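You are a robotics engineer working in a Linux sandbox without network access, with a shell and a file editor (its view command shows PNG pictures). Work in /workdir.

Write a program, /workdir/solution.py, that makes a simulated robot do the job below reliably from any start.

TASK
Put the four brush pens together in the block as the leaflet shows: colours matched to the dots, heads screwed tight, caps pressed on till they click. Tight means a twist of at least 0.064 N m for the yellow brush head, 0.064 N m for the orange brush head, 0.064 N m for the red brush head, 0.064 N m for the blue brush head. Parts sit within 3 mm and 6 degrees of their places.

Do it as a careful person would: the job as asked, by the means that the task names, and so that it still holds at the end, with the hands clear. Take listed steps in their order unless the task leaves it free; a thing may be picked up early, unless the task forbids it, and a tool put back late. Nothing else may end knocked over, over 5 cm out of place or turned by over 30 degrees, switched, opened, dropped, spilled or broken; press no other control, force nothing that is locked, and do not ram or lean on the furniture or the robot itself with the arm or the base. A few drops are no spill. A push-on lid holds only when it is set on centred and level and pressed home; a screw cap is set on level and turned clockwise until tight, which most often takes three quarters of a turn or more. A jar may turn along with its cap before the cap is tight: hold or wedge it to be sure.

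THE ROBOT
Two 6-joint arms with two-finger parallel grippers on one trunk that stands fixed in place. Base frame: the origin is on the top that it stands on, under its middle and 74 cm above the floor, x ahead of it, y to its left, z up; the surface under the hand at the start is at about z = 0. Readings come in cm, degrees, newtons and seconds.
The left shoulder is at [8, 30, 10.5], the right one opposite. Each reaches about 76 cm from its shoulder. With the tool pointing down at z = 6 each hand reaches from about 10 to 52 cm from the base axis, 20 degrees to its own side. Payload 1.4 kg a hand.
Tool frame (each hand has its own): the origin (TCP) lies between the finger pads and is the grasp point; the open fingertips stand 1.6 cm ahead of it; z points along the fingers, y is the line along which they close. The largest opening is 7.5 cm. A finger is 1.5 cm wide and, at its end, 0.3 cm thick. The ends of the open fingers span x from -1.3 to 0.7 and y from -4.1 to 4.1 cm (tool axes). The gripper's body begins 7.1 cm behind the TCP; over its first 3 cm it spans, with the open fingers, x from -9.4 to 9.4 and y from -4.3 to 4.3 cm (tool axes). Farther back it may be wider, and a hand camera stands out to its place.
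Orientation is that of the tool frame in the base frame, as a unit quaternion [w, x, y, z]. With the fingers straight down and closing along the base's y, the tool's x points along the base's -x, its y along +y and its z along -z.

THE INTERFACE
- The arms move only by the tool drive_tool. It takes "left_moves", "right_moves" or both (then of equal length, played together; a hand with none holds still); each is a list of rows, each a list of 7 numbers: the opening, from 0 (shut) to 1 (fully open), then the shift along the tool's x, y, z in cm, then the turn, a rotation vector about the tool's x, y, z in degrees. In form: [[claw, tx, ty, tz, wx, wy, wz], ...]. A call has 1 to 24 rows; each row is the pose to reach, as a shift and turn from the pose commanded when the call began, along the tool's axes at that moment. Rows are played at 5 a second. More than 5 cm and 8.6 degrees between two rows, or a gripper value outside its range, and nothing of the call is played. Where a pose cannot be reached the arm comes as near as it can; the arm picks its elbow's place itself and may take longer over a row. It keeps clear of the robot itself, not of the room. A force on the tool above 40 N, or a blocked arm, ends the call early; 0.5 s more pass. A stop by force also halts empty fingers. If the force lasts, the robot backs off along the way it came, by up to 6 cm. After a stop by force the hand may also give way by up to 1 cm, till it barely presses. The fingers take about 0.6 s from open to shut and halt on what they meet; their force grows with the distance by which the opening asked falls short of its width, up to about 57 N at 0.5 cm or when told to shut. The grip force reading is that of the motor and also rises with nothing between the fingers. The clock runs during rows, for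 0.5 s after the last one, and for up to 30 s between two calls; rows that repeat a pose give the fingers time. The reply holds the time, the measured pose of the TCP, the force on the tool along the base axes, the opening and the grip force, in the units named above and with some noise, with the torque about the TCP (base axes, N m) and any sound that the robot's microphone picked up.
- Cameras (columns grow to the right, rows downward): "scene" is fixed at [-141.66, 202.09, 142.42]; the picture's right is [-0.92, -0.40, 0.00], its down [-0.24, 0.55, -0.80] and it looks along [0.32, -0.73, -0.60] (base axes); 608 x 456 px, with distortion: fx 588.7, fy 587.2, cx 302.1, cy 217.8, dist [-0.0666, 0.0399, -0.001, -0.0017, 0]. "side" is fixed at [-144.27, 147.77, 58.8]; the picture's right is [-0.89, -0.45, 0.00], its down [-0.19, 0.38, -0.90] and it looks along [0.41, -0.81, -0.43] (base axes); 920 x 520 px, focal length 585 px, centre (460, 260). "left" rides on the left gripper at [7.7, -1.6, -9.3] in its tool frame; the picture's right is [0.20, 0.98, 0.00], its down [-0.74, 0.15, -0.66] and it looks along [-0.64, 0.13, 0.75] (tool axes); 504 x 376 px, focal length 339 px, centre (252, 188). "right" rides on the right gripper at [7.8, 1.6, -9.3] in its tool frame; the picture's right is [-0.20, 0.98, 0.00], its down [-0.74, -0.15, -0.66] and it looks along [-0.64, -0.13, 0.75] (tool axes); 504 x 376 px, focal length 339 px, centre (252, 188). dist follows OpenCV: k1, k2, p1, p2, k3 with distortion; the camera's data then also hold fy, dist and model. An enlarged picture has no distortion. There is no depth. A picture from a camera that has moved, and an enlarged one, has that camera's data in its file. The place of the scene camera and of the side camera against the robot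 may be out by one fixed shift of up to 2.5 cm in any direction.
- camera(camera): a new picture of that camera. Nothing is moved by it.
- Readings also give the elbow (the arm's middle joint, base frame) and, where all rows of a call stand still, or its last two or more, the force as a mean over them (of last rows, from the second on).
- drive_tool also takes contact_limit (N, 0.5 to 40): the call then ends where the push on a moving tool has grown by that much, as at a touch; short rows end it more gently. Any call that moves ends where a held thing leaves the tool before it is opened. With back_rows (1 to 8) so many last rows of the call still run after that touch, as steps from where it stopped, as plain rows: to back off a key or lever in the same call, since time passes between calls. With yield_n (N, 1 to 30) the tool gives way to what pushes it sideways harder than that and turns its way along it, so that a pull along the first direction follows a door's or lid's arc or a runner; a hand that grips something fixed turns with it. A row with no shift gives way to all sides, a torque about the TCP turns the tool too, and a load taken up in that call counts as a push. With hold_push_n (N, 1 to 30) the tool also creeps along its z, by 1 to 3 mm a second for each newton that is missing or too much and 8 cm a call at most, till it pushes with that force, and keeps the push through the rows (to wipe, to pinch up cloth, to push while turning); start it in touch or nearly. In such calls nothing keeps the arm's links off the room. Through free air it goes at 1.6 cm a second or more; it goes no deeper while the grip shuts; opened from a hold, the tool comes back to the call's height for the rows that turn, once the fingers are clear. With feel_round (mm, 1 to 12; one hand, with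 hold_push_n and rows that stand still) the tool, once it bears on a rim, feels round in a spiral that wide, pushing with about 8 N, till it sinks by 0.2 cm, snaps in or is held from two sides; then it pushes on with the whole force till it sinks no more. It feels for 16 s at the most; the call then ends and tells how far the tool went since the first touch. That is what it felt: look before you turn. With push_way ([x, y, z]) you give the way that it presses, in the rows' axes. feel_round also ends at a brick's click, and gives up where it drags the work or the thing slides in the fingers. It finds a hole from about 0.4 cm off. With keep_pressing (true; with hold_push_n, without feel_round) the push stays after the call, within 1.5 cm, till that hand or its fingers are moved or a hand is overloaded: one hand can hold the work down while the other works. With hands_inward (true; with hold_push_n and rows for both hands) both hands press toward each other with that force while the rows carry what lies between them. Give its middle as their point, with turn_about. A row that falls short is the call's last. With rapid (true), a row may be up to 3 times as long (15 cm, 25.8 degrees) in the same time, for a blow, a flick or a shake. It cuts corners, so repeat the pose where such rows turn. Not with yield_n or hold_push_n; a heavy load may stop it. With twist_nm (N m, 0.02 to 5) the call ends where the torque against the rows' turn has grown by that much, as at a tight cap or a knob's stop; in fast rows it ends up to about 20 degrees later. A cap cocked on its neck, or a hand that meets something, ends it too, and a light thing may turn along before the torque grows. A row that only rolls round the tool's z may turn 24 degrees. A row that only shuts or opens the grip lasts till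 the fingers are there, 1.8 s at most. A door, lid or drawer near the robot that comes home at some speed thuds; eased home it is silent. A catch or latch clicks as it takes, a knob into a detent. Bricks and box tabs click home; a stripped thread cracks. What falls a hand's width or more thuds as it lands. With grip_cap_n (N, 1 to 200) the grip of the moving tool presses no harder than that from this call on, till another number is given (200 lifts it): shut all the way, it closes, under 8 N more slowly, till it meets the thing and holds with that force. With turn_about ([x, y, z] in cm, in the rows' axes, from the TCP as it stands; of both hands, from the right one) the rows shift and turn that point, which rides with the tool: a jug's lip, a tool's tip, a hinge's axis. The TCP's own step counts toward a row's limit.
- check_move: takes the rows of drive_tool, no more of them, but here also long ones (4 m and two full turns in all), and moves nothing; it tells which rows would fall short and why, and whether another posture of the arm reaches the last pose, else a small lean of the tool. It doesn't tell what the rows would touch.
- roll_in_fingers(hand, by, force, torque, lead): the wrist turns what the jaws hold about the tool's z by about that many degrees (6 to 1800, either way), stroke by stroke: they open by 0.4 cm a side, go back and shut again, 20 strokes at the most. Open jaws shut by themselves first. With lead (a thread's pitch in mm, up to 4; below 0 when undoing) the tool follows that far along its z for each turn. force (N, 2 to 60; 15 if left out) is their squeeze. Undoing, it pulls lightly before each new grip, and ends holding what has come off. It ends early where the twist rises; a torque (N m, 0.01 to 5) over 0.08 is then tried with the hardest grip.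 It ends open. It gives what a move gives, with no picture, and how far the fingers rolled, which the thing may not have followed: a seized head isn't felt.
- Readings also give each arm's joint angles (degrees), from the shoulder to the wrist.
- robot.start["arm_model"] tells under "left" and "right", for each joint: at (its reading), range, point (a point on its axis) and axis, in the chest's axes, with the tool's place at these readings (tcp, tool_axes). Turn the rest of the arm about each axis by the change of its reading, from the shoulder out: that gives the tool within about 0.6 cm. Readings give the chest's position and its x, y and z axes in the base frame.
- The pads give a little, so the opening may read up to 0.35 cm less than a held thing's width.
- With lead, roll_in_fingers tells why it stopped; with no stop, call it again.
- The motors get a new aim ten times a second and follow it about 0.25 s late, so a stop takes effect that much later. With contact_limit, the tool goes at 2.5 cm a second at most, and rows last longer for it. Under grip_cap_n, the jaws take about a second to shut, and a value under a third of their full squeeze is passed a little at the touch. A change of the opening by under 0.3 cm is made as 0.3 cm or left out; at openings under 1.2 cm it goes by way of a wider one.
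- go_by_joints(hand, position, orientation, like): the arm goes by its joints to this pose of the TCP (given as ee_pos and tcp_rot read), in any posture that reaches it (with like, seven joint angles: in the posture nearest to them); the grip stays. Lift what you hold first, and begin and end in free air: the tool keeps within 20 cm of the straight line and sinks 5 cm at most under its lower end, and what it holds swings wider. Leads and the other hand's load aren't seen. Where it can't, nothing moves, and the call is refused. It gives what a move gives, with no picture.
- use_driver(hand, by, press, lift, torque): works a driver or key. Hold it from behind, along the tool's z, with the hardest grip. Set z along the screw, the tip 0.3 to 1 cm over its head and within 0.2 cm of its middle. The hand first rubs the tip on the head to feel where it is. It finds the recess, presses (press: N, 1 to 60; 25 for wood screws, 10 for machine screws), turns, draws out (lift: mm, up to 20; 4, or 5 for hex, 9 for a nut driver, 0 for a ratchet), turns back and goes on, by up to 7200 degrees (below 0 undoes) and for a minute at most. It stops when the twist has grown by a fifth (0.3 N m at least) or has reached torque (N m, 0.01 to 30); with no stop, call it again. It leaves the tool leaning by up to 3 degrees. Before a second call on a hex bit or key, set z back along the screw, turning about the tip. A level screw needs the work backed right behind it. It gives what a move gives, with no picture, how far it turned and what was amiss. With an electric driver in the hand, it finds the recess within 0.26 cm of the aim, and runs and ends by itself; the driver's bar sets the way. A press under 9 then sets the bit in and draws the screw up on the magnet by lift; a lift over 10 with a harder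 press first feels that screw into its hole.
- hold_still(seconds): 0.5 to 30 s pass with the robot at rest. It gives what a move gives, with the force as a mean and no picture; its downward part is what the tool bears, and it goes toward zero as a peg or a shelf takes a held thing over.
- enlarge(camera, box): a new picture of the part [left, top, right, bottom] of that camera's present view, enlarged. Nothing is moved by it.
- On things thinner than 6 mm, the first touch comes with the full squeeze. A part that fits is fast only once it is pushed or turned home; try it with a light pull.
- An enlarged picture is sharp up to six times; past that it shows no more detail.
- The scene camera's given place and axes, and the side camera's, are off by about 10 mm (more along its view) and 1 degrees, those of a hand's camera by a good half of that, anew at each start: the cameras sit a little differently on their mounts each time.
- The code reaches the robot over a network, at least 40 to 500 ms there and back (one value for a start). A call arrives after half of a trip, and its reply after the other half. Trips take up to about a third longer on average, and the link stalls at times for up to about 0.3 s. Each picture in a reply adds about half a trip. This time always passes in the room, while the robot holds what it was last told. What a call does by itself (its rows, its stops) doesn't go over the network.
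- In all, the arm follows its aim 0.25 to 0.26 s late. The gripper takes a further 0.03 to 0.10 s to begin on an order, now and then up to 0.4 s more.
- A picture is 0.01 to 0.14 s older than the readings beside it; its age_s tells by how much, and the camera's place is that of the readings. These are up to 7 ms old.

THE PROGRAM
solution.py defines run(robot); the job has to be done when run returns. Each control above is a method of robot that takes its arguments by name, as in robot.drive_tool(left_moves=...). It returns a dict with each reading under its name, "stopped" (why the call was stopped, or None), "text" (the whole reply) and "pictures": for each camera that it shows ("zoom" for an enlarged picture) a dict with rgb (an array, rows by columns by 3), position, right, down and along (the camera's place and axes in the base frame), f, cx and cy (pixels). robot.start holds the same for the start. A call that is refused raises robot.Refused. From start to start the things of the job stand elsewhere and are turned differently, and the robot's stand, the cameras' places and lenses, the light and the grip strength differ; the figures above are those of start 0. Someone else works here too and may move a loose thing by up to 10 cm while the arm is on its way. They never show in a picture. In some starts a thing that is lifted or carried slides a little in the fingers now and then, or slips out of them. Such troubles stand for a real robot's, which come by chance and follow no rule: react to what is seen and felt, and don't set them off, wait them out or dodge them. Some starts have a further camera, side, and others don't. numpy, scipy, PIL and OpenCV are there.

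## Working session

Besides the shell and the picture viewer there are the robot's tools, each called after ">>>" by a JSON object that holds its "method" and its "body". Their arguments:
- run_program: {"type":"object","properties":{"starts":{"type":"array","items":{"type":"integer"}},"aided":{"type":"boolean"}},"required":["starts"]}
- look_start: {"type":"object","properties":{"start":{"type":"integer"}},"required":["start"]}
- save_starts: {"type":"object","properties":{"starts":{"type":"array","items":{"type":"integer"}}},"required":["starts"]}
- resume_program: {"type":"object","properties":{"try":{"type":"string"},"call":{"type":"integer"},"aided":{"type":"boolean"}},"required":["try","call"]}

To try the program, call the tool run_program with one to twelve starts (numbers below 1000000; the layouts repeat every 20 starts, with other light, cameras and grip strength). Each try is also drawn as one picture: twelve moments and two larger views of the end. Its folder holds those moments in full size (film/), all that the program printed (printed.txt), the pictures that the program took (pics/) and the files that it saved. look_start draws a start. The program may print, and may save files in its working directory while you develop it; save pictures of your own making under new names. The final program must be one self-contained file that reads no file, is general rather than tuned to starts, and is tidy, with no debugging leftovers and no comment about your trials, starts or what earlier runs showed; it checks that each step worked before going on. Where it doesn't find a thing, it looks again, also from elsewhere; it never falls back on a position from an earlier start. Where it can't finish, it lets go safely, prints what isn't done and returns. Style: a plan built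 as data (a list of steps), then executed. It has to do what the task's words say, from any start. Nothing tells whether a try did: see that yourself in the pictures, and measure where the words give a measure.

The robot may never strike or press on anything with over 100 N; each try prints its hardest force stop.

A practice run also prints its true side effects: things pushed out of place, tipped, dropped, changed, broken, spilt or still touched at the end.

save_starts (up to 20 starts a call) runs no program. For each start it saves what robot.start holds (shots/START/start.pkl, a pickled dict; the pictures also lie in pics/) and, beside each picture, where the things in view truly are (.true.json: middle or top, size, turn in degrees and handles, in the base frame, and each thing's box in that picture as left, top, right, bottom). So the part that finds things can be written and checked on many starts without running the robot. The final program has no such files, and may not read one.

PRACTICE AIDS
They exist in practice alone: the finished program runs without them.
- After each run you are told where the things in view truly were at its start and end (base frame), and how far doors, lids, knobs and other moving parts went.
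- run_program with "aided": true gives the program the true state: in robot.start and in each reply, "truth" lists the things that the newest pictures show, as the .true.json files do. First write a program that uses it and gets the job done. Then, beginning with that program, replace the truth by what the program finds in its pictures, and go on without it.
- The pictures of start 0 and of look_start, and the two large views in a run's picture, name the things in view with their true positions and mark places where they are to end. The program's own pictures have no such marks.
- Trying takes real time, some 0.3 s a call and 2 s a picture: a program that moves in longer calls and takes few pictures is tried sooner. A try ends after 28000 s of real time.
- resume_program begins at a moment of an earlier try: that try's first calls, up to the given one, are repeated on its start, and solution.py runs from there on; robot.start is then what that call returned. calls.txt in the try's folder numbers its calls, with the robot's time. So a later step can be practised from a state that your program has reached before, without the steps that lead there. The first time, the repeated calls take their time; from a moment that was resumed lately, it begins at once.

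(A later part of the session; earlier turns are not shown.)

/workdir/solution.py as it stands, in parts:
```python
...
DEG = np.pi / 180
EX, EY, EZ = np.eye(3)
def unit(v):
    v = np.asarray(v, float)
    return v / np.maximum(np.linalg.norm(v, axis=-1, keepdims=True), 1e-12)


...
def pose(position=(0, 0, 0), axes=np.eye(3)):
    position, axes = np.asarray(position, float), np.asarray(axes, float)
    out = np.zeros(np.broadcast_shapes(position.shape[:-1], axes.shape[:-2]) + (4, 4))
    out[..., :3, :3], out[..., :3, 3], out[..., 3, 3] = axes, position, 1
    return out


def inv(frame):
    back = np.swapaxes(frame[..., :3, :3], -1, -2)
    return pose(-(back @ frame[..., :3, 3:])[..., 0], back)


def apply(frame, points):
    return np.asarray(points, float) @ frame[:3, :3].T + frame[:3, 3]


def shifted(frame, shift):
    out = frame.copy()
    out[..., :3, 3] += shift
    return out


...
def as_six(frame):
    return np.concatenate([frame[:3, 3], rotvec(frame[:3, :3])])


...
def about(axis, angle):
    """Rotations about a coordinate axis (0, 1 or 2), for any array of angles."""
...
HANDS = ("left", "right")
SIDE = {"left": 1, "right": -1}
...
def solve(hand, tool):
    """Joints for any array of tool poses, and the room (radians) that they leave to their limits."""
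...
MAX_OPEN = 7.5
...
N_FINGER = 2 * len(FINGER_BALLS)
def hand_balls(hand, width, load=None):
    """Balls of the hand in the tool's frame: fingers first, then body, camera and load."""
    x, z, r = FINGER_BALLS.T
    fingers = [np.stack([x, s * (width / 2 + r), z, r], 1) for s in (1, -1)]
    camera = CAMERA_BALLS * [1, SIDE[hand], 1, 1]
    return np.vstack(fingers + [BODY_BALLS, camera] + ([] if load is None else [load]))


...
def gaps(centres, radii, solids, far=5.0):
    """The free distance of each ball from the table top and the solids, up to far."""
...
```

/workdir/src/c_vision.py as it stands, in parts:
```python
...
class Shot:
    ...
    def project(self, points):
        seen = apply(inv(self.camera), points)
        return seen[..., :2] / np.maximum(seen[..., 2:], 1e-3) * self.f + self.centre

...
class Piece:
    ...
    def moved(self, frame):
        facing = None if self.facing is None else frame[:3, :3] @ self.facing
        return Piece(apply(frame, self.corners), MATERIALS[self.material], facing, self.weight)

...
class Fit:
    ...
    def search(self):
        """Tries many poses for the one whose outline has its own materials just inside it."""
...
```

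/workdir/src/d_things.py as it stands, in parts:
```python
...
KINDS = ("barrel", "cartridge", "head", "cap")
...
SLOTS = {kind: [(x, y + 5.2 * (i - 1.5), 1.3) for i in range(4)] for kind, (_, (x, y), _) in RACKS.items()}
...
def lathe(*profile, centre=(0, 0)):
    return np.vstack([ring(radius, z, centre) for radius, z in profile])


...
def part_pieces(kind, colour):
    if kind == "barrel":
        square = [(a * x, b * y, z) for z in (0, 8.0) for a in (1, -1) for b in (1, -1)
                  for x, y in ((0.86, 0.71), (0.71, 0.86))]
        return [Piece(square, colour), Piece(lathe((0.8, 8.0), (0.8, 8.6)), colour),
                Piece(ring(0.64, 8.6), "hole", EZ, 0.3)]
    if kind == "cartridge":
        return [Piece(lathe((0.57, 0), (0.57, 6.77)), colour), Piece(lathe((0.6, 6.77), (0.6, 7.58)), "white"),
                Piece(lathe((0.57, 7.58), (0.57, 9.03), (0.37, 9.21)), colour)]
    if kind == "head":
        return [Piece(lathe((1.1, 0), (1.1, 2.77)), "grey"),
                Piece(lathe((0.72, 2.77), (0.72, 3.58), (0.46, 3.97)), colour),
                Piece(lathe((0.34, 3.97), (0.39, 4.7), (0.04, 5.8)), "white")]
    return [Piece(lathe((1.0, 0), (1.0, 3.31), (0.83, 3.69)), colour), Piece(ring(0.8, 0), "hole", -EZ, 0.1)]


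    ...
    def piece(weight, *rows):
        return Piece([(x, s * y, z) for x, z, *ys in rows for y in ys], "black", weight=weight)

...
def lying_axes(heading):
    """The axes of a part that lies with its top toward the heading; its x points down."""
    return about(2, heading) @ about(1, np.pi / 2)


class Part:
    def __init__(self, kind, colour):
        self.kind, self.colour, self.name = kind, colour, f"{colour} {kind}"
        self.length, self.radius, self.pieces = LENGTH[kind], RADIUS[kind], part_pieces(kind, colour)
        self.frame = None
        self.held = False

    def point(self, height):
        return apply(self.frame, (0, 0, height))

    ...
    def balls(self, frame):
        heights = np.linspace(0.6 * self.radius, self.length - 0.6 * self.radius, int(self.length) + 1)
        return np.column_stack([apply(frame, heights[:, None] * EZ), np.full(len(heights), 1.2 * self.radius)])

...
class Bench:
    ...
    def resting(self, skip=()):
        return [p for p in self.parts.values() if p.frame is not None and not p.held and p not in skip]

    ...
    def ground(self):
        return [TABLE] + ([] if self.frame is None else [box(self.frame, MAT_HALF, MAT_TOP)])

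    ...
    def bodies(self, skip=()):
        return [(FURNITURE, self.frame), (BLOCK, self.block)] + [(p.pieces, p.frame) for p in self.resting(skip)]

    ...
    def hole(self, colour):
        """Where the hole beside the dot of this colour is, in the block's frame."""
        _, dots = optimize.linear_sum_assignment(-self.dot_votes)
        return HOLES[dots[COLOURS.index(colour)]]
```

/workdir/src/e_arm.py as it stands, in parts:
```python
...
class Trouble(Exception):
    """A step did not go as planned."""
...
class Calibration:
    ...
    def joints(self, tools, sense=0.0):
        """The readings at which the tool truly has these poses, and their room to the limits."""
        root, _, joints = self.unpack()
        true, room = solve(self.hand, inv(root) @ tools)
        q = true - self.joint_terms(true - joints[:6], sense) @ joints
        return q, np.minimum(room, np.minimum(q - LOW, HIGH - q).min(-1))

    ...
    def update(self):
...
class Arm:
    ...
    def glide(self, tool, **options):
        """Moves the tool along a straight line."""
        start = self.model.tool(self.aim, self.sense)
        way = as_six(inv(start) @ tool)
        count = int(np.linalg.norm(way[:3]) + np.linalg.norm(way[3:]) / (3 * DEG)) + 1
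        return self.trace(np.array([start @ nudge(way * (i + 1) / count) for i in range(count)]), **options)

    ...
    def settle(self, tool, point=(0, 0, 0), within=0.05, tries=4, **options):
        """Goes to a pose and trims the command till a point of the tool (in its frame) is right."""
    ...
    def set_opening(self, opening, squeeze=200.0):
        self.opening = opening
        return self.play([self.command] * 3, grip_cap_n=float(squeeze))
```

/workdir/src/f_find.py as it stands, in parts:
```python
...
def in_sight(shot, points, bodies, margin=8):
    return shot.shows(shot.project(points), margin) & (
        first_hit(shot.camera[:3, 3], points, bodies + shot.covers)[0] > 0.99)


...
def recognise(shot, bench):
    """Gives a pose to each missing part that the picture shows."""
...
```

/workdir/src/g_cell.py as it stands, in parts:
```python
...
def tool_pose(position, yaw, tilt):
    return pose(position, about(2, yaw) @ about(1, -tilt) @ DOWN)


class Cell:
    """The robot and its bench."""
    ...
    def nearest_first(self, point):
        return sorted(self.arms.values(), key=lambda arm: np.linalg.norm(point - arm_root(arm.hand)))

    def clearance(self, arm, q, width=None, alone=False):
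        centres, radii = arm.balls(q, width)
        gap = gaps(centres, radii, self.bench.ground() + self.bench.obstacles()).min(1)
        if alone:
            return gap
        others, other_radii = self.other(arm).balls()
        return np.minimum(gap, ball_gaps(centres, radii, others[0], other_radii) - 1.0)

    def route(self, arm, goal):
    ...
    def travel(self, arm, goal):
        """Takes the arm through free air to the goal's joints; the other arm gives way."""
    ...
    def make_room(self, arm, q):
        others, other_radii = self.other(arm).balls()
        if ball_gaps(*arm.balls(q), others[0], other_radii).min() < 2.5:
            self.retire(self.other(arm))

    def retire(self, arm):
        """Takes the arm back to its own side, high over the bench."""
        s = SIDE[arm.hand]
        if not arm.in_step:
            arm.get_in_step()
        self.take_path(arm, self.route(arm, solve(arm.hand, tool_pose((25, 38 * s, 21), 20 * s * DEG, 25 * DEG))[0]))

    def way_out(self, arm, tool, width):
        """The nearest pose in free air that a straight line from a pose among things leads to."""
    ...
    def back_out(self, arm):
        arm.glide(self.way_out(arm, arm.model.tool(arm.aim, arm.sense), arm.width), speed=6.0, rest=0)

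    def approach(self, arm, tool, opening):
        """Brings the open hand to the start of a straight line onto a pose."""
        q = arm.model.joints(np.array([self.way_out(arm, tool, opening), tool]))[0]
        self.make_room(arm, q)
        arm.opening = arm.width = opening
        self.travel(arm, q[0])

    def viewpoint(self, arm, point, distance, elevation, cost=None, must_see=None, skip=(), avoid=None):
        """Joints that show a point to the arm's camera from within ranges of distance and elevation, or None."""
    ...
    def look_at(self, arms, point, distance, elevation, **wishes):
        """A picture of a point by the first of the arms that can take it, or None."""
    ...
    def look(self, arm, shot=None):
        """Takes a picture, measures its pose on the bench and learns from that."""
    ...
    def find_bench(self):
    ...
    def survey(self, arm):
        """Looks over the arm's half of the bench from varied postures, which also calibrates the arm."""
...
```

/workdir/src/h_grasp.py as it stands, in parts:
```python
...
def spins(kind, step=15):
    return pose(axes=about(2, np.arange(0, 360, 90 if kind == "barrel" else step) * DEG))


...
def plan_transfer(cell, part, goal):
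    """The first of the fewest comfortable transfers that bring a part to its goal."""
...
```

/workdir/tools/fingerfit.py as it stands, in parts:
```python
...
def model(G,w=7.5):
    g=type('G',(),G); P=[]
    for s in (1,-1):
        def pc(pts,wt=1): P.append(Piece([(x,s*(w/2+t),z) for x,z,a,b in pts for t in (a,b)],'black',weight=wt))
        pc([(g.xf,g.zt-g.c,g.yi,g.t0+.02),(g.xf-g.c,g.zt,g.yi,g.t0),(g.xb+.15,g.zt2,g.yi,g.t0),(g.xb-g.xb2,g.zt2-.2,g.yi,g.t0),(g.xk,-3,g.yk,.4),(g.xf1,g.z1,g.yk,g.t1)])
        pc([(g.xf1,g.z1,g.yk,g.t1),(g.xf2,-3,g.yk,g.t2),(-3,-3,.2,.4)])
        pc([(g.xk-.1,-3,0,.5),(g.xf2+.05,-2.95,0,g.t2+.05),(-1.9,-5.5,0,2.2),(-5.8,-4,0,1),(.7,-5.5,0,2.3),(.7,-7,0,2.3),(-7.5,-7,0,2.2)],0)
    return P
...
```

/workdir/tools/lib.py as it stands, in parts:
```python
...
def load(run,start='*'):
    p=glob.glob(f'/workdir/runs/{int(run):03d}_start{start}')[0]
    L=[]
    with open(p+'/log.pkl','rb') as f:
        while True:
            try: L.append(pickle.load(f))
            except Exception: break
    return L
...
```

View /workdir/view/a.png

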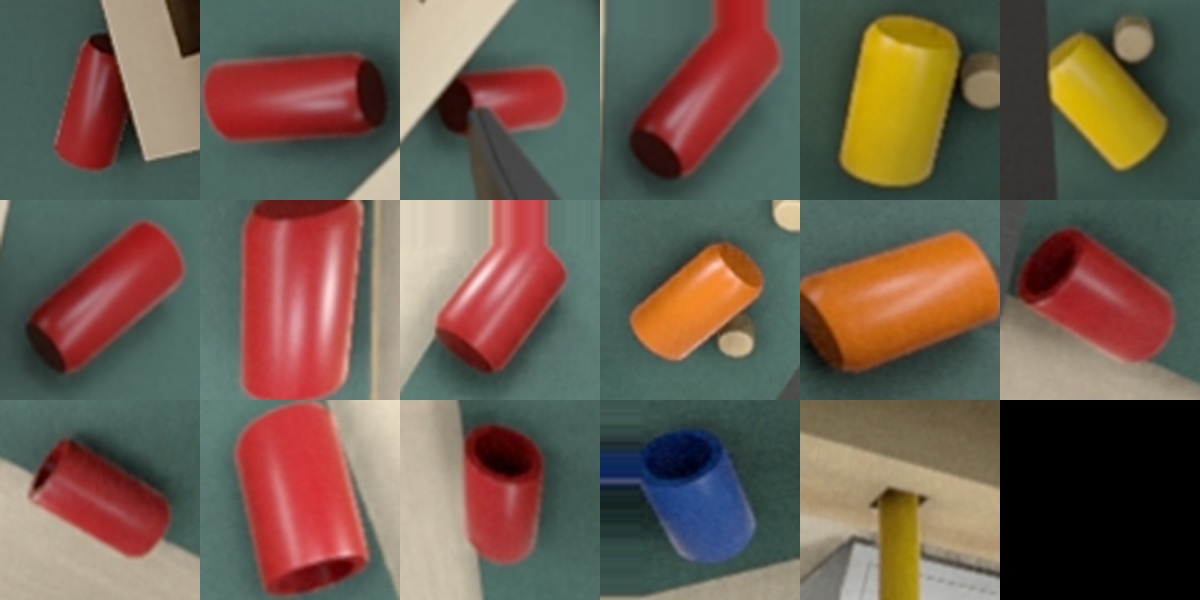

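```bash
cd /workdir && sed -i 's/(0.83, 3.69)), colour), Piece(ring(0.8, 0), "hole", -EZ, 0.1)\]/(0.83, 3.69)), colour)]/' src/d_things.py && cat > src/i_measure.py <<'E'


# ------------------------------------------------------------ measuring parts

SEAT = {"barrel": 1.9, "cartridge": 0.4, "head": 8.0, "cap": 10.77}  # over the table, else over the barrel's foot


def fit_part(cell, shots, part, shift, turn, frame=None, at=None):
    frame = part.frame if frame is None else frame
    pivot = apply(frame, (part.length / 2 if at is None else at) * EZ)
    others = cell.bench.bodies([part]) + [(arm.load.pieces, arm.load.frame) for arm in cell.arms.values()
                                          if arm.load not in (None, part)]
    return Fit(shots, part.pieces, frame, part.spread(frame, shift, turn), pivot, others, 3.0)


def end_for_end(part, frame):
    return frame @ pose(part.length * EZ, about(0, np.pi))


def roughness(cell, shot, part, frame):
    """How uneven the face at the frame's foot looks: a bore is, a flat end is not. None if it is not seen."""
    face = apply(frame, lathe((0.2, 0), (0.4, 0), (0.55, 0)))
    if -frame[:3, 2] @ unit(shot.camera[:3, 3] - frame[:3, 3]) < 0.45:
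        return None
    if not in_sight(shot, face, cell.bench.bodies([part]), 3).all():
        return None
    light = ndimage.map_coordinates(cv2.GaussianBlur(shot.rgb.max(2), (0, 0), 0.8), shot.project(face).T[::-1], order=1)
    low, high = np.percentile(light, (8, 92))
    return (high - low) / (high + 0.1)


def cap_evidence(cell, shots, part, fit):
    """How surely a fitted cap points the right way (above 0) or the wrong way, and the fit the other way."""
    other = fit_part(cell, shots, part, 0.1, 3.0, end_for_end(part, fit.frame))
    evidence = (fit.votes.mean() - other.votes.mean()) / 0.05
    for shot, (sign, frame) in itertools.product(shots, ((1, fit.frame), (-1, other.frame))):
        rough = roughness(cell, shot, part, frame)
        if rough is not None:
            evidence += sign * np.clip((rough - 0.14) / 0.08, -1, 1)
            note("rough", sign, rough)
    note("cap", evidence, fit.votes.mean() - other.votes.mean())
    return evidence, other


def inspect(cell, part):
    """Measures a loose part in two near pictures; looks for it if it is not where it was."""
    for _ in range(4):
        if part.frame is None:
            cell.search([part], part.last_seen)
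        part.last_seen, axis, shots, sights = part.middle, part.frame[:3, 2], [], []
        for elevation in ((55, 90), (25, 65)):
            def cost(q, sight):
                alike = sum(6 * np.maximum(sight @ earlier - 0.75, 0) / 0.25 for earlier in sights)
                return alike - 4 * (part.kind == "cap" and len(sights)) * np.minimum(np.abs(sight @ axis), 0.75)

            for distance, targets in (((14, 22), (0.15, 0.85)), ((14, 34), (0.5,))):
                shot = cell.look_at(cell.nearest_first(part.middle), part.middle, distance, elevation, cost=cost, skip=[part],
                                    must_see=[part.point(t * part.length) + 0.5 * EZ for t in targets])
                if shot is not None:
                    shots.append(shot)
                    sights.append(unit(part.middle - shot.camera[:3, 3]))
                    break
        fit = fit_part(cell, shots, part, 0.4, (8, 8, 15))
        if fit.count > 40 and fit.match > 0.6 and all(still_there(cell, s, part, fit.frame) for s in shots):
            part.frame = fit.frame
            if part.kind == "cap":
                evidence, other = cap_evidence(cell, shots, part, fit)
                part.frame = fit.frame if evidence > 0 else other.frame
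            note("inspect", part, fit.match, fit.count)
            return
        note("inspect failed", part, fit.match, fit.count)
        part.frame = None
        for shot in shots[::-1]:
            recognise(shot, cell.bench)
    raise Trouble(f"the {part.name} cannot be made out")


def still_there(cell, shot, part, frame=None):
    """False if the picture should show the part at its pose and does not."""
    fit = fit_part(cell, [shot], part, 0.08, 1.5, frame)
    return fit.seen < 0.25 or fit.match > 0.45


def gauge(cell, arm, shots, shift=0.3, turn=6.0):
    """Measures how the held part sits in the fingers."""
    part, tool = arm.load, arm.tool
    spread = np.zeros((6, 6))
    spread[:3, :3] = tool[:3, :3] * (shift, 0.1, shift)
    spread[3:, 3:] = tool[:3, :3] * (1.0, turn, 1.0) * DEG
    guess = tool @ arm.grip
    if part.kind != "barrel":
        spread[3:] -= np.outer(guess[:3, 2], guess[:3, 2] @ spread[3:])
    fit = Fit(shots, part.pieces, guess, spread, apply(tool, PAD), cell.bench.bodies(), 3.0)
    note("gauge", part, fit.match, fit.count, fit.error * (shift, 0.1, shift, 1, turn, 1))
    if fit.match < 0.5 or fit.count < 30:
        if turn < 20:
            return gauge(cell, arm, shots, 0.7, 25.0)
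        raise Trouble(f"the {part.name} is not seen in the fingers")
    part.frame, arm.grip = fit.frame, inv(tool) @ fit.frame
    return fit


def pen_parts(bench, colour, upto=None):
    return [bench.parts[kind, colour] for kind in KINDS[:KINDS.index(upto) if upto else None]]


def fit_pen(cell, shots, parts):
    """Measures how the parts of one pen, taken together, stand in their hole."""
    base = parts[0].frame
    pieces = [piece.moved(inv(base) @ part.frame) for part in parts for piece in part.pieces]
    others = cell.bench.bodies(parts) + [(arm.load.pieces, arm.load.frame) for arm in cell.arms.values() if arm.load]
    fit = Fit(shots, pieces, base, parts[0].spread(base, (0.1, 0.1, 0.03), 1.2), apply(base, 5 * EZ), others, 3.0)
    note("pen", parts[0], fit.match, fit.count, fit.spread[:3] @ fit.error)
    if fit.match > 0.45:
        for part in parts:
            part.frame = fit.frame @ inv(base) @ part.frame
    return fit


def seat(bench, part):
    """The pose that a part has in the finished pen."""
    if part.kind == "barrel":
        return bench.block @ pose((*bench.hole(part.colour), SEAT["barrel"]))
    return bench.parts["barrel", part.colour].frame @ pose(SEAT[part.kind] * EZ)


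def off_seat(bench, part):
    """How far a part is from its seat: sideways, upward, and its lean in degrees."""
    off = inv(seat(bench, part)) @ part.frame
    return np.linalg.norm(apply(off, part.length / 2 * EZ)[:2]), off[2, 3], np.arccos(min(off[2, 2], 1)) / DEG
E
cat > src/j_handle.py <<'E'


# --------------------------------------------------------- picking and placing

SQUEEZE = {"barrel": 25, "cartridge": 15, "head": 25, "cap": 20}
MOUTH = {"barrel": 3.0, "cartridge": 8.2, "head": 1.6, "cap": 3.05}  # over its seat, where a part's foot meets the pen
LET_GO = {"barrel": 0.05, "cartridge": 0.75, "head": 0.0, "cap": 0.0}  # over its seat, where it may be let go


def in_rack(bench, part):
    return any(np.linalg.norm(apply(bench.frame, slot) - part.point(0)) < 0.5 for slot in SLOTS.get(part.kind, ()))


def pick(cell, part, transfer):
    arm, tool = cell.arms[transfer.hand], transfer.pick
    cell.approach(arm, tool, transfer.pick_opening)
    if not still_there(cell, cell.look(arm), part):
        part.last_seen, part.frame = part.middle, None
        raise Trouble(f"the {part.name} is no longer where it was")
    if arm.glide(tool, speed=3.0, contact_limit=10.0)["stopped"]:
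        raise Trouble(f"the fingers met something on their way to the {part.name}")
    if np.linalg.norm(arm.tool[:3, 3] - tool[:3, 3]) > 0.1:
        arm.settle(tool, within=0.08, tries=2)
    arm.set_opening(0.0, SQUEEZE[part.kind])
    note("grip", part, arm.width, arm.force, as_six(inv(tool) @ arm.tool))
    if not -0.5 < arm.width - 2 * part.radius < 0.3:
        arm.set_opening(transfer.pick_opening)
        part.last_seen, part.frame = part.middle, None
        raise Trouble(f"the fingers did not close on the {part.name}")
    arm.grip = inv(arm.tool) @ part.frame
    arm.grip = shifted(arm.grip, -apply(arm.grip, apply(inv(arm.grip), PAD) * EZ) * EY)
    arm.load, part.held = part, True
    arm.glide(shifted(tool, transfer.source.rise * EZ), speed=4.0, rest=0)
    cell.back_out(arm)


def let_go(cell, arm, opening):
    part, arm.load = arm.load, None
    part.held = False
    arm.set_opening(opening)
    cell.back_out(arm)


def tool_for(arm, frame, like):
    """The tool's pose that puts the held part at a frame, with the part's spin that brings it nearest to like."""
    tools = frame @ spins(arm.load.kind, 1) @ inv(arm.grip)
    return tools[np.einsum("nij,ij->n", tools[:, :3, :3], like[:3, :3]).argmax()]


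def lay_down(cell, arm, transfer):
    """Puts the held part down on the mat."""
    part, frame = arm.load, shifted(transfer.target.frame, 0.08 * EZ)
    above = shifted(tool_for(arm, frame, transfer.place), transfer.target.rise * EZ)
    cell.travel(arm, arm.model.joints(cell.way_out(arm, above, arm.width))[0])
    gauge(cell, arm, [cell.look(arm)])
    tool = tool_for(arm, frame, transfer.place)
    q, room = arm.model.joints(tool[None])
    if room[0] < 0 or gaps(*arm.balls(q), cell.bench.ground())[0, N_FINGER:len(hand_balls(arm.hand, 0))].min() < 0.4:
        tool = shifted(transfer.place, (frame[2, 3] - part.balls(transfer.place @ arm.grip)[:, 2].min()) * EZ)
    cell.make_room(arm, arm.model.joints(tool[None])[0])
    arm.glide(tool, speed=2.0, contact_limit=5.0)
    let_go(cell, arm, transfer.place_opening)


def watch(cell, arm, tools, points):
    """Brings the other hand's camera to where it sees points from the side while the arm has these poses."""
    watcher, middle = cell.other(arm), np.mean(points, 0)
    own = unit((middle - (tools[0] @ arm.model.mount)[:3, 3]) * (1, 1, 0))

    def cost(q, sight):
        return 3 * (unit(sight * (1, 1, 0)) @ own) ** 2

    for distance, elevation in (((15, 23), (8, 35)), ((15, 34), (0, 55))):
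        q = cell.viewpoint(watcher, middle, distance, elevation, cost, points, avoid=arm.model.joints(np.array(tools))[0],
                           skip=[part for part in cell.bench.resting() if np.linalg.norm((part.middle - middle)[:2]) < 2])
        if q is not None:
            cell.travel(watcher, q)
            if watcher.opening < MAX_OPEN:
                watcher.set_opening(MAX_OPEN)
            return [watcher]
    return []


def line_up(cell, arm, watchers, like, height):
    """Holds the part over its seat, measuring both and correcting. Returns the tool's pose at the seat."""
    part, bench = arm.load, cell.bench
    for _ in range(4):
        shots = [cell.look(each) for each in [arm] + watchers]
        if part.kind != "barrel":
            fit_pen(cell, shots, pen_parts(bench, part.colour, part.kind))
        fit = gauge(cell, arm, shots)
        if part.kind == "cap":
            cap_evidence(cell, shots, part, fit)
        goal, before = seat(bench, part), part.frame
        tool = tool_for(arm, goal, like)
        over = shifted(tool, height * goal[:3, 2])
        change = as_six(inv(before) @ over @ arm.grip)
        note("line up", part, change / np.repeat([1, DEG], 3))
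        if np.linalg.norm(change[:3]) < 0.5 and np.linalg.norm(change[3:]) < 4 * DEG:
            return tool
        arm.glide(over, speed=4.0, turn=20.0)
    raise Trouble(f"the {part.name} does not stay in line")


def lower(arm, tool, axis, heights, limit=4.0):
    """Lowers the held part step by step along an axis. Returns its height where it bears, or after the last step."""
    foot, free = arm.grip[:3, 3], None
    arm.settle(shifted(tool, heights[0] * axis), foot, speed=2.0)
    for height in heights[1:]:
        free = arm.force if free is None else free
        arm.glide(shifted(tool, height * axis), speed=2.0)
        miss = apply(arm.tool, foot) - apply(tool, foot) - height * axis
        note("lower", height, miss, arm.force - free)
        if (arm.force - free) @ axis > limit and miss @ axis > 0.1:
            break
        arm.trim = np.clip(arm.trim - 0.5 * (miss - (miss @ axis) * axis), -0.4, 0.4)
    return (apply(arm.tool, foot) - apply(tool, foot)) @ axis


def set_on(cell, arm, transfer):
    """Sets the held part into or onto its place in the block and lets it go."""
    part, bench = arm.load, cell.bench
    mouth, goal = MOUTH[part.kind], seat(bench, part)
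    tool = tool_for(arm, goal, transfer.place)
    over = shifted(tool, (mouth + 1.0) * EZ)
    cell.travel(arm, arm.model.joints(over)[0])
    watchers = watch(cell, arm, [over, tool, cell.way_out(arm, tool, transfer.place_opening)],
                     [apply(goal, (mouth + h) * EZ) for h in (0.1, 1.5)])
    for attempt in range(5):
        tool = line_up(cell, arm, watchers, tool, mouth + 1.0)
        axis, end = seat(bench, part)[:3, 2], LET_GO[part.kind]
        heights = [mouth + 0.3, *np.arange(mouth - 0.05, mouth - 0.7, -0.3)]
        heights += list(np.linspace(heights[-1], end, int((heights[-1] - end) / STEP[part.kind]) + 2)[1:])
        reached = lower(arm, tool, axis, heights)
        note("reached", part, reached)
        if reached < mouth - 0.7:
            break
        arm.glide(shifted(tool, (mouth + 1.0) * axis), speed=3.0)
    else:
        raise Trouble(f"the {part.name} does not go in")
    arm.glide(shifted(tool, (reached + 0.02) * axis), rest=0)
    let_go(cell, arm, transfer.place_opening)
    part.frame = shifted(part.frame, -reached * axis)
    shots = [cell.look(each) for each in [arm] + watchers]
    if part.kind != "barrel":
        fit_pen(cell, shots, pen_parts(bench, part.colour, part.kind))
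    fit = fit_part(cell, shots, part, (0.15, 0.15, 0.5), 3.0)
    part.frame = fit.frame
    note("placed", part, fit.match, fit.count, np.array(off_seat(bench, part)))


STEP = {"barrel": 0.5, "cartridge": 1.5, "head": 0.3, "cap": 0.4}


def bring(cell, part):
    """Takes a part from where it is to its place in the block, by way of the mat if it must."""
    for _ in range(5):
        if part.frame is None or not in_rack(cell.bench, part):
            inspect(cell, part)
        transfer = plan_transfer(cell, part, shifted(seat(cell.bench, part), LET_GO[part.kind] * EZ))
        note("plan", part, [(t.hand, round(t.worth, 2)) for t in transfer.route])
        pick(cell, part, transfer)
        if transfer.target.final:
            return set_on(cell, cell.arms[transfer.hand], transfer)
        lay_down(cell, cell.arms[transfer.hand], transfer)
    raise Trouble(f"the {part.name} cannot be turned to suit a hand")


def get_ready(cell):
    for arm in cell.arms.values():
        arm.glide(shifted(arm.tool, 3 * EZ), speed=6.0, rest=0)
        cell.retire(arm)
    cell.find_bench()
    for arm in sorted(cell.arms.values(), key=lambda arm: -len(arm.model.views)):
        cell.survey(arm)
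    cell.search(list(cell.bench.parts.values()))
E
sed -i 's/^        self.frame = None\n        self.held/X/' src/d_things.py && python - <<'E'
s=open('/workdir/src/d_things.py').read()
s=s.replace("        self.frame = None\n        self.held","        self.frame = self.last_seen = None\n        self.held")
open('/workdir/src/d_things.py','w').write(s)
E
cat > exp/dev.py <<'E'

import pickle,time,traceback,os,sys,io
np.set_printoptions(precision=2,suppress=True,linewidth=250,legacy='1.25') if np.__version__>='2' else np.set_printoptions(precision=2,suppress=True,linewidth=250)
NAMES={'barrel':'pen barrel','cartridge':'ink cartridge','head':'brush head','cap':'brush cap'}
class Rec:
    me=None
    def __init__(s,robot):
        s.r=robot; s.start=robot.start; s.Refused=robot.Refused; s.f=open('log.pkl','wb'); s.n=0; s.t=0; s.truth={}; s.txt=open('notes.txt','w'); Rec.me=s; s._w('start',{},robot.start)
    def _w(s,name,k,r):
        s.t=r.get('t',s.t); s.truth.update({x['name']:x for x in r.get('truth') or []}); s.last=r
        r=dict(r); r['pictures']={c:{**{a:b for a,b in p.items() if a!='rgb'},'png':cv2.imencode('.jpg',np.ascontiguousarray(p['rgb']),[cv2.IMWRITE_JPEG_QUALITY,97,cv2.IMWRITE_JPEG_SAMPLING_FACTOR,cv2.IMWRITE_JPEG_SAMPLING_FACTOR_444])[1] if c not in('scene','side') else None} for c,p in (r.get('pictures') or {}).items()}
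        pickle.dump((name,k,r),s.f); s.f.flush()
        if name not in('camera','enlarge','start'):
            x=[l for l in r['text'].split('\n') if l and not l.startswith(('t:','left_','right_','chest','head pan'))]
            if x: note('TEXT',name,*x)
    def __getattr__(s,name):
        def f(**k):
            r=getattr(s.r,name)(**k); s.n+=1; s._w(name,k,r); return r
        return f
def note(*a):
    R=Rec.me; o=[]
    for x in a:
        if isinstance(x,Part):
            t=R and R.truth.get(x.colour+' '+NAMES[x.kind]); o.append(x.name)
            if t and x.frame is not None and a[0] in('inspect','placed','line up','found'): o.append('err%s'%(x.middle-t['centre'])+' tilt%d'%t['tilt']+(' dir%.2f'%(x.frame[:3,2]@lying_axes((t['yaw']-90)*DEG)[:,2]) if t['tilt']>45 else ''))
        else: o.append('%.2f'%x if isinstance(x,(float,np.floating)) else str(x))
    if R: print('#%d t%.0f c%.0f'%(R.n,R.t,time.process_time()),*o,file=R.txt,flush=True)
    else: print(*o)
def save_state(cell):
    def plain(o,drop): return {k:v for k,v in vars(o).items() if k not in drop}
    pickle.dump(dict(bench=plain(cell.bench,('parts',)),parts={k:plain(p,('pieces',)) for k,p in cell.bench.parts.items()},arms={h:(plain(a,('robot','model','load')),vars(a.model)) for h,a in cell.arms.items()}),open('state%d.pkl'%Rec.me.n,'wb')); note('STATE')
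def load_state(robot,files):
    for f in files:
        S=pickle.load(open(f,'rb')) if isinstance(f,str) else pickle.loads(f)
        if all(np.linalg.norm(S['arms'][h][0]['read'][:3,3]-robot.start[h+'_ee_pos'])<.3 for h in HANDS): break
    else: raise Exception('no state')
    cell=Cell(robot); vars(cell.bench).update(S['bench'])
    for k,p in cell.bench.parts.items(): vars(p).update(S['parts'][k])
    for h,a in cell.arms.items(): vars(a).update(S['arms'][h][0]); vars(a.model).update(S['arms'][h][1])
    return cell
E
cat > exp/e5.py <<'E'
def run(robot):
    cell=Cell(Rec(robot))
    try:
        get_ready(cell)
        for p in cell.bench.parts.values(): note('found',p)
        save_state(cell)
        for k,c in (('barrel','blue'),('barrel','orange'),('cartridge','blue'),('cartridge','orange')):
            bring(cell,cell.bench.parts[k,c]); save_state(cell)
    except Exception: note(traceback.format_exc()); print(traceback.format_exc()[-600:])
    print(os.getcwd(),os.cpu_count(),os.path.exists('/workdir/src'),time.process_time())
E
cat > b.sh <<'E'
#!/bin/sh
cd /workdir && cat src/[a-z]_*.py exp/dev.py exp/$1.py > solution.py && python -m pyflakes solution.py 2>/dev/null | head; python -c "import ast;ast.parse(open('/workdir/solution.py').read())"
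E
chmod +x b.sh; ./b.sh e5; df -h /workdir | tail -1; python - <<'E'
exec(open('/workdir/solution.py').read())
for s in (0,5,7):
    class R:
        start=pickle.load(open(f'/workdir/shots/{s}/start.pkl','rb'))
    c=Cell(R)
    for a in c.arms.values():
        q,room=a.model.joints(shifted(a.tool,3*EZ)); a.aim=q; sd=SIDE[a.hand]; g=solve(a.hand, tool_pose((25, 38 * sd, 21), 20 * sd * DEG, 25 * DEG))[0]
        print(room/DEG,c.clearance(a,np.array([q,g])),len(c.route(a,g) or []),g/DEG); a.q=a.aim=g
    print(c.viewpoint(a,np.array([33,3,4.]),(34,42),(45,75),cost=lambda q, sight: -3 * sight[:, 0], avoid=c.other(a).q[None]))
E
```

```text
/dev/vda        252G  1.7G   80G   2% /
-1.293652942367548 [-5.54  5.  ] 2 [ 23.32 -23.91 104.3   74.64  -1.4   -3.01]
-1.5392811681586105 [-5.55  5.  ] 2 [-23.32 -23.91 104.3   74.64   1.4    3.01]
[ 0.65 -0.28  1.83  1.15  0.46 -0.74]
5.77268114560414 [1.59 5.  ] 2 [ 23.32 -23.91 104.3   74.64  -1.4   -3.01]
-1.5416392847715723 [-5.48  5.  ] 2 [-23.32 -23.91 104.3   74.64   1.4    3.01]
[ 0.65 -0.28  1.83  1.15  0.46 -0.74]
7.324108335933136 [0.92 5.  ] 2 [ 23.32 -23.91 104.3   74.64  -1.4   -3.01]
-1.6566974340040308 [-5.49  5.  ] 2 [-23.32 -23.91 104.3   74.64   1.4    3.01]
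[ 0.65 -0.28  1.83  1.15  0.46 -0.74]
```

```bash
cd /workdir && sed -i 's/arm.glide(shifted(arm.tool, 3 \* EZ), speed=6.0, rest=0)/arm.glide(shifted(arm.tool @ pose(axes=about(1, -10 * DEG)), 3.5 * EZ), speed=6.0, rest=0)/' src/j_handle.py && ./b.sh e5 && python - <<'E'
exec(open('/workdir/solution.py').read())
class R:
    start=pickle.load(open(f'/workdir/shots/0/start.pkl','rb'))
a=Cell(R).arms['left']; print(a.model.joints(shifted(a.tool @ pose(axes=about(1, -10 * DEG)), 3.5 * EZ))[1]/DEG)
E
```

```text
10.75204993927701
```

>>> {"method": "run_program", "body": {"starts": [1,6,14], "aided": true}}

```text
start 1: the program ran to its end; ended at 244 s after 165 calls; force stops 0; side effects: pens blue ink is still touched; picture: runs/009_start1/film.png
truly, at the start (base frame, cm): yellow pen barrel middle [46.1, 29.6, 5.6], turned -94.0 degrees; yellow ink cartridge middle [42.5, -25.9, 5.9], turned -94.0 degrees; orange pen barrel middle [45.4, 19.2, 5.6], turned -94.0 degrees; orange ink cartridge middle [41.8, -36.3, 5.9], turned -94.0 degrees; red pen barrel middle [46.4, 34.8, 5.6], turned -94.0 degrees; red ink cartridge middle [42.8, -20.7, 5.9], turned -94.0 degrees; blue pen barrel middle [45.7, 24.4, 5.6], turned -94.0 degrees; blue ink cartridge middle [42.1, -31.1, 5.9], turned -94.0 degrees; yellow brush head middle [39.8, 30.4, 1.9], turned 151.0 degrees; yellow brush cap middle [21.9, -28.7, 1.9], turned 156.0 degrees; orange brush head middle [25.9, 19.9, 1.9], turned 24.0 degrees; orange brush cap middle [28.4, -34.2, 1.9], turned 153.0 degrees; red brush head middle [38.8, 36.5, 1.9], turned 157.0 degrees; red brush cap middle [22.2, -0.9, 1.9], turned -9.0 degrees; blue brush head middle [29.7, 3.0, 1.9], turned 93.0 degrees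; blue brush cap middle [23.4, -37.1, 1.9], turned -123.0 degrees
truly, at the end (base frame, cm): yellow pen barrel middle [46.1, 29.6, 5.6], turned -94.0 degrees; yellow ink cartridge middle [42.5, -25.9, 5.9], turned -94.0 degrees; orange pen barrel middle [36.9, 2.5, 6.4], turned -94.0 degrees; orange ink cartridge middle [41.8, -36.3, 5.9], turned -94.0 degrees; red pen barrel middle [46.4, 34.8, 5.6], turned -94.0 degrees; red ink cartridge middle [42.8, -20.7, 5.9], turned -94.0 degrees; blue pen barrel middle [35.9, -8.8, 8.0], turned 176.0 degrees; blue ink cartridge middle [35.8, -9.0, 16.4], turned -76.0 degrees; yellow brush head middle [39.8, 30.4, 1.9], turned 151.0 degrees; yellow brush cap middle [21.9, -28.7, 1.9], turned 156.0 degrees; orange brush head middle [25.9, 19.9, 1.9], turned 24.0 degrees; orange brush cap middle [28.4, -34.2, 1.9], turned 153.0 degrees; red brush head middle [38.8, 36.5, 1.9], turned 157.0 degrees; red brush cap middle [22.2, -0.9, 1.9], turned -9.0 degrees; blue brush head middle [29.7, 3.0, 1.9], turned 93.0 degrees; blue brush cap middle [23.4, -37.1, 1.9], turned -123.0 degrees
Traceback (most recent call last):
  File "solution.py", line 1766, in run
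    bring(cell,cell.bench.parts[k,c]); save_state(cell)
    ~~~~~^^^^^^^^^^^^^^^^^^^^^^^^^^^^
  File "solution.py", line 1706, in bring
    return set_on(cell, cell.arms[transfer.hand], transfer)
  File "solution.py", line 1682, in set_on
    raise Trouble(f"the {part.name} does not go in")
<run_path>.Trouble: the blue cartridge does not go in

/workdir/runs/009_start1 2 True 18.641805887

start 6: the program ran to its end; ended at 188 s after 98 calls; force stops 0; side effects: pens blue barrel is still touched; picture: runs/009_start6/film.png
truly, at the start (base frame, cm): yellow pen barrel middle [38.5, 39.7, 5.6], turned -88.0 degrees; yellow ink cartridge middle [40.5, -15.9, 5.9], turned -88.0 degrees; orange pen barrel middle [38.9, 29.3, 5.6], turned -88.0 degrees; orange ink cartridge middle [40.9, -26.3, 5.9], turned -88.0 degrees; red pen barrel middle [38.4, 44.9, 5.6], turned -88.0 degrees; red ink cartridge middle [40.4, -10.7, 5.9], turned -88.0 degrees; blue pen barrel middle [38.7, 34.5, 5.6], turned -88.0 degrees; blue ink cartridge middle [40.7, -21.1, 5.9], turned -88.0 degrees; yellow brush head middle [21.3, 14.9, 1.9], turned 140.0 degrees; yellow brush cap middle [27.4, -19.3, 1.9], turned 152.0 degrees; orange brush head middle [38.7, 23.5, 1.9], turned -87.0 degrees; orange brush cap middle [20.4, -17.4, 1.9], turned 10.0 degrees; red brush head middle [29.1, 41.0, 1.9], turned -21.0 degrees; red brush cap middle [26.5, -37.0, 1.0], turned 73.0 degrees; blue brush head middle [19.3, 46.1, 1.9], turned -129.0 degrees; blue brush cap middle [22.2, -27.5, 1.9], turned -132.0 degrees
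truly, at the end (base frame, cm): yellow pen barrel middle [38.5, 39.7, 5.6], turned -88.0 degrees; yellow ink cartridge middle [40.6, -15.9, 5.9], turned -88.0 degrees; orange pen barrel middle [38.9, 29.3, 5.6], turned -88.0 degrees; orange ink cartridge middle [40.9, -26.3, 5.9], turned -88.0 degrees; red pen barrel middle [38.4, 44.9, 5.6], turned -88.0 degrees; red ink cartridge middle [40.4, -10.7, 5.9], turned -88.0 degrees; blue pen barrel middle [32.3, 0.5, 10.1], turned 178.0 degrees; blue ink cartridge middle [40.7, -21.1, 5.9], turned -88.0 degrees; yellow brush head middle [21.3, 14.9, 1.9], turned 140.0 degrees; yellow brush cap middle [27.4, -19.3, 1.9], turned 152.0 degrees; orange brush head middle [38.7, 23.5, 1.9], turned -87.0 degrees; orange brush cap middle [20.4, -17.4, 1.9], turned 10.0 degrees; red brush head middle [29.1, 41.0, 1.9], turned -21.0 degrees; red brush cap middle [26.5, -37.0, 1.0], turned 73.0 degrees; blue brush head middle [19.3, 46.1, 1.9], turned -129.0 degrees; blue brush cap middle [22.2, -27.5, 1.9], turned -132.0 degrees
Traceback (most recent call last):
  File "solution.py", line 1766, in run
    bring(cell,cell.bench.parts[k,c]); save_state(cell)
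    ~~~~~^^^^^^^^^^^^^^^^^^^^^^^^^^^^
  File "solution.py", line 1706, in bring
    return set_on(cell, cell.arms[transfer.hand], transfer)
  File "solution.py", line 1682, in set_on
    raise Trouble(f"the {part.name} does not go in")
<run_path>.Trouble: the blue barrel does not go in

/workdir/runs/009_start6 2 True 15.968520808

start 14: the program ran to its end; ended at 184 s after 104 calls; force stops 0; side effects: pens blue barrel is still touched; picture: runs/009_start14/film.png
truly, at the start (base frame, cm): yellow pen barrel middle [39.9, 35.9, 5.6], turned -88.0 degrees; yellow ink cartridge middle [41.8, -19.7, 5.9], turned -88.0 degrees; orange pen barrel middle [40.2, 25.5, 5.6], turned -88.0 degrees; orange ink cartridge middle [42.1, -30.1, 5.9], turned -88.0 degrees; red pen barrel middle [39.7, 41.1, 5.6], turned -88.0 degrees; red ink cartridge middle [41.6, -14.5, 5.9], turned -88.0 degrees; blue pen barrel middle [40.0, 30.7, 5.6], turned -88.0 degrees; blue ink cartridge middle [42.0, -24.9, 5.9], turned -88.0 degrees; yellow brush head middle [20.8, 8.5, 1.9], turned -32.0 degrees; yellow brush cap middle [28.6, -32.8, 1.9], turned -173.0 degrees; orange brush head middle [21.8, 25.1, 1.9], turned -122.0 degrees; orange brush cap middle [23.6, -30.2, 1.9], turned 107.0 degrees; red brush head middle [23.1, 33.6, 1.9], turned -115.0 degrees; red brush cap middle [40.1, 16.5, 1.9], turned -116.0 degrees; blue brush head middle [18.8, 37.5, 1.9], turned 15.0 degrees; blue brush cap middle [22.5, -25.0, 1.9], turned -51.0 degrees
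truly, at the end (base frame, cm): yellow pen barrel middle [39.9, 35.9, 5.6], turned -88.0 degrees; yellow ink cartridge middle [41.8, -19.7, 5.9], turned -88.0 degrees; orange pen barrel middle [40.2, 25.5, 5.6], turned -88.0 degrees; orange ink cartridge middle [42.1, -30.1, 5.9], turned -88.0 degrees; red pen barrel middle [39.7, 41.1, 5.6], turned -88.0 degrees; red ink cartridge middle [41.6, -14.5, 5.9], turned -88.0 degrees; blue pen barrel middle [33.7, -3.3, 10.3], turned 174.0 degrees; blue ink cartridge middle [42.0, -24.9, 5.9], turned -88.0 degrees; yellow brush cap middle [28.6, -32.8, 1.9], turned -173.0 degrees; orange brush head middle [21.8, 25.1, 1.9], turned -122.0 degrees; orange brush cap middle [23.6, -30.2, 1.9], turned 107.0 degrees; red brush head middle [23.1, 33.5, 1.9], turned -115.0 degrees; red brush cap middle [40.1, 16.5, 1.9], turned -116.0 degrees; blue brush head middle [18.8, 37.5, 1.9], turned 15.0 degrees; blue brush cap middle [22.5, -25.0, 1.9], turned -51.0 degrees; pen block middle [32.9, 5.2, 2.9], turned -88.0 degrees
Traceback (most recent call last):
  File "solution.py", line 1766, in run
    bring(cell,cell.bench.parts[k,c]); save_state(cell)
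    ~~~~~^^^^^^^^^^^^^^^^^^^^^^^^^^^^
  File "solution.py", line 1706, in bring
    return set_on(cell, cell.arms[transfer.hand], transfer)
  File "solution.py", line 1682, in set_on
    raise Trouble(f"the {part.name} does not go in")
<run_path>.Trouble: the blue barrel does not go in

/workdir/runs/009_start14 2 True 15.855689394
```

```bash
cd /workdir; head -64 runs/009_start1/notes.txt | cut -c1-170 | grep -v 'found.*\(barrel\|cartr\)'; tail -22 runs/009_start1/notes.txt | head -12| cut -c1-170; sed -n '18,40p' runs/009_start6/notes.txt | cut -c1-170
```

```text
#1 t2 c0 TEXT drive_tool left joints allow a turn about the tool's z of: [120.0, -120.0]
#2 t4 c0 TEXT drive_tool left joints allow a turn about the tool's z of: [120.0, -130.0]
#3 t6 c0 TEXT drive_tool right joints allow a turn about the tool's z of: [120.0, -120.0]
#4 t8 c0 TEXT drive_tool right joints allow a turn about the tool's z of: [130.0, -120.0]
#5 t11 c1 TEXT drive_tool left joints allow a turn about the tool's z of: [190.0, -80.0]
#7 t14 c1 TEXT drive_tool left joints allow a turn about the tool's z of: [200.0, -40.0]
#9 t20 c3 TEXT drive_tool left joints allow a turn about the tool's z of: [250.0, 0.0]
#11 t24 c5 TEXT drive_tool left joints allow a turn about the tool's z of: [240.0, -10.0]
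#13 t27 c6 TEXT drive_tool left joints allow a turn about the tool's z of: [200.0, -40.0]
#15 t31 c6 TEXT drive_tool left joints allow a turn about the tool's z of: [180.0, -60.0]
#17 t35 c7 TEXT drive_tool left joints allow a turn about the tool's z of: [250.0, -20.0]
#19 t38 c8 TEXT drive_tool left joints allow a turn about the tool's z of: [240.0, 0.0]
#21 t41 c8 TEXT drive_tool left joints allow a turn about the tool's z of: [220.0, -10.0]
#23 t44 c8 TEXT drive_tool left joints allow a turn about the tool's z of: [240.0, 0.0]
#25 t49 c9 TEXT drive_tool left joints allow a turn about the tool's z of: [120.0, -130.0]
#26 t52 c9 TEXT drive_tool right joints allow a turn about the tool's z of: [80.0, -160.0]
#28 t56 c9 TEXT drive_tool right joints allow a turn about the tool's z of: [40.0, -210.0]
#30 t59 c10 TEXT drive_tool right joints allow a turn about the tool's z of: [0.0, -250.0]
#32 t62 c11 TEXT drive_tool right joints allow a turn about the tool's z of: [20.0, -50.0]
#34 t65 c11 TEXT drive_tool right joints allow a turn about the tool's z of: [50.0, -140.0]
#36 t69 c11 TEXT drive_tool right joints allow a turn about the tool's z of: [80.0, -170.0]
#38 t72 c11 TEXT drive_tool right joints allow a turn about the tool's z of: [40.0, -200.0]
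#40 t75 c12 TEXT drive_tool right joints allow a turn about the tool's z of: [10.0, -230.0]
#42 t78 c12 TEXT drive_tool right joints allow a turn about the tool's z of: [10.0, -230.0]
#44 t83 c12 TEXT drive_tool right joints allow a turn about the tool's z of: [130.0, -120.0]
#44 t83 c12 found yellow head err[-0.61  1.61  0.04] tilt90 dir1.00
#44 t83 c12 found orange head err[-0.68  1.53  0.09] tilt90 dir1.00
#44 t83 c12 found red head err[-0.58  1.57  0.07] tilt90 dir1.00
#44 t83 c12 found blue head err[-0.69  1.59  0.05] tilt90 dir1.00
#44 t83 c12 found yellow cap err[-0.71  1.7  -0.  ] tilt90 dir1.00
#44 t83 c12 found orange cap err[-0.83  1.54 -0.  ] tilt90 dir-1.00
#44 t83 c12 found red cap err[-0.62  1.61 -0.01] tilt90 dir1.00
#44 t83 c12 found blue cap err[-0.78  1.57 -0.01] tilt90 dir1.00
#44 t83 c12 STATE
#44 t83 c12 plan blue barrel [('left', 0.96)]
#45 t86 c12 TEXT drive_tool left joints allow a turn about the tool's z of: [120.0, -110.0]
#47 t88 c13 TEXT drive_tool left joints allow a turn about the tool's z of: [120.0, -110.0]
#48 t91 c13 TEXT drive_tool left joints allow a turn about the tool's z of: [120.0, -110.0]
#48 t91 c13 grip blue barrel 1.74 [-0.31  0.34  0.33] [-0.02 -0.03  0.07 -0.    0.   -0.01]
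#49 t93 c13 TEXT drive_tool left joints allow a turn about the tool's z of: [120.0, -110.0]
#50 t94 c13 TEXT drive_tool left joints allow a turn about the tool's z of: [120.0, -110.0]
#51 t98 c13 TEXT drive_tool left joints allow a turn about the tool's z of: [70.0, -160.0]
#52 t101 c13 TEXT drive_tool right joints allow a turn about the tool's z of: [50.0, -190.0]
#54 t101 c13 gauge blue barrel 0.80 170 [-0.2  -0.02  0.03 -2.28  0.03 -1.42]
#54 t101 c13 line up blue barrel err[-0.69  1.56  0.13] tilt0 [ 0.03 -0.19 -0.32 -0.79 -0.13 -2.82]
#55 t104 c13 TEXT drive_tool left joints allow a turn about the tool's z of: [70.0, -160.0]
#56 t104 c13 TEXT drive_tool left joints allow a turn about the tool's z of: [70.0, -160.0]
#57 t105 c13 TEXT drive_tool left joints allow a turn about the tool's z of: [70.0, -160.0]
#58 t106 c13 TEXT drive_tool left joints allow a turn about the tool's z of: [70.0, -160.0]
#59 t107 c13 TEXT drive_tool left joints allow a turn about the tool's z of: [70.0, -160.0]
#60 t108 c13 TEXT drive_tool left joints allow a turn about the tool's z of: [70.0, -160.0]
#60 t108 c13 lower 2.95 [ 0.04 -0.06 -0.17] [ 1.9 -0.4  1.4]
#61 t110 c13 TEXT drive_tool left joints allow a turn about the tool's z of: [70.0, -160.0]
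#61 t110 c13 lower 2.65 [ 0.07 -0.04 -0.13] [0.4 0.4 1.5]
#62 t110 c13 TEXT drive_tool left joints allow a turn about the tool's z of: [70.0, -160.0]
#62 t110 c13 lower 2.35 [ 0.04 -0.03 -0.21] [1.6 0.2 3.5]
#159 t236 c19 TEXT drive_tool right joints allow a turn about the tool's z of: [80.0, -150.0]
#160 t237 c19 TEXT drive_tool right joints allow a turn about the tool's z of: [80.0, -150.0]
#161 t238 c19 TEXT drive_tool right joints allow a turn about the tool's z of: [80.0, -150.0]
#161 t238 c19 lower 8.15 [0.07 0.04 0.23] [ 0.3 -0.3  0.2]
#162 t239 c19 TEXT drive_tool right joints allow a turn about the tool's z of: [80.0, -150.0]
#162 t239 c19 lower 7.85 [0.02 0.03 0.06] [ 1.2  1.  -0.4]
#163 t240 c19 TEXT drive_tool right joints allow a turn about the tool's z of: [80.0, -150.0]
#163 t240 c19 lower 7.55 [0.13 0.08 0.23] [0.4 0.3 1.2]
#164 t242 c19 TEXT drive_tool right joints allow a turn about the tool's z of: [80.0, -160.0]
#164 t242 c19 lower 6.19 [1.22 0.33 1.39] [-2.2 -2.4  5.1]
#164 t242 c19 reached blue cartridge 7.57
#165 t244 c19 TEXT drive_tool right joints allow a turn about the tool's z of: [80.0, -150.0]
#30 t73 c11 TEXT drive_tool right joints allow a turn about the tool's z of: [50.0, -200.0]
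#32 t76 c11 TEXT drive_tool right joints allow a turn about the tool's z of: [10.0, -230.0]
#34 t80 c12 TEXT drive_tool right joints allow a turn about the tool's z of: [20.0, -220.0]
#36 t85 c12 TEXT drive_tool right joints allow a turn about the tool's z of: [60.0, -180.0]
#38 t89 c12 TEXT drive_tool right joints allow a turn about the tool's z of: [100.0, -140.0]
#40 t93 c12 TEXT drive_tool right joints allow a turn about the tool's z of: [140.0, -100.0]
#42 t96 c12 TEXT drive_tool right joints allow a turn about the tool's z of: [180.0, -60.0]
#44 t102 c13 TEXT drive_tool right joints allow a turn about the tool's z of: [130.0, -130.0]
#44 t102 c13 found yellow barrel err[-0.77  1.39 -0.  ] tilt0
#44 t102 c13 found orange barrel err[-0.75  1.41  0.  ] tilt0
#44 t102 c13 found red barrel err[-0.89  1.38  0.  ] tilt0
#44 t102 c13 found blue barrel err[-0.76  1.4   0.  ] tilt0
#44 t102 c13 found yellow cartridge err[-0.52  1.39 -0.  ] tilt0
#44 t102 c13 found orange cartridge err[-0.51  1.38  0.  ] tilt0
#44 t102 c13 found red cartridge err[-0.62  1.4   0.  ] tilt0
#44 t102 c13 found blue cartridge err[-0.51  1.38  0.  ] tilt0
#44 t102 c13 found yellow head err[-0.7   1.34  0.07] tilt90 dir1.00
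#44 t102 c13 found orange head err[-0.76  1.36  0.07] tilt90 dir1.00
#44 t102 c13 found red head err[-0.8   1.32  0.09] tilt90 dir1.00
#44 t102 c13 found blue head err[-0.94  1.33  0.04] tilt90 dir1.00
#44 t102 c13 found yellow cap err[-0.58  1.29 -0.01] tilt90 dir1.00
#44 t102 c13 found orange cap err[-0.65  1.34 -0.  ] tilt90 dir-1.00
#44 t102 c13 found red cap err[-0.5   1.24 -0.02] tilt90 dir1.00
```

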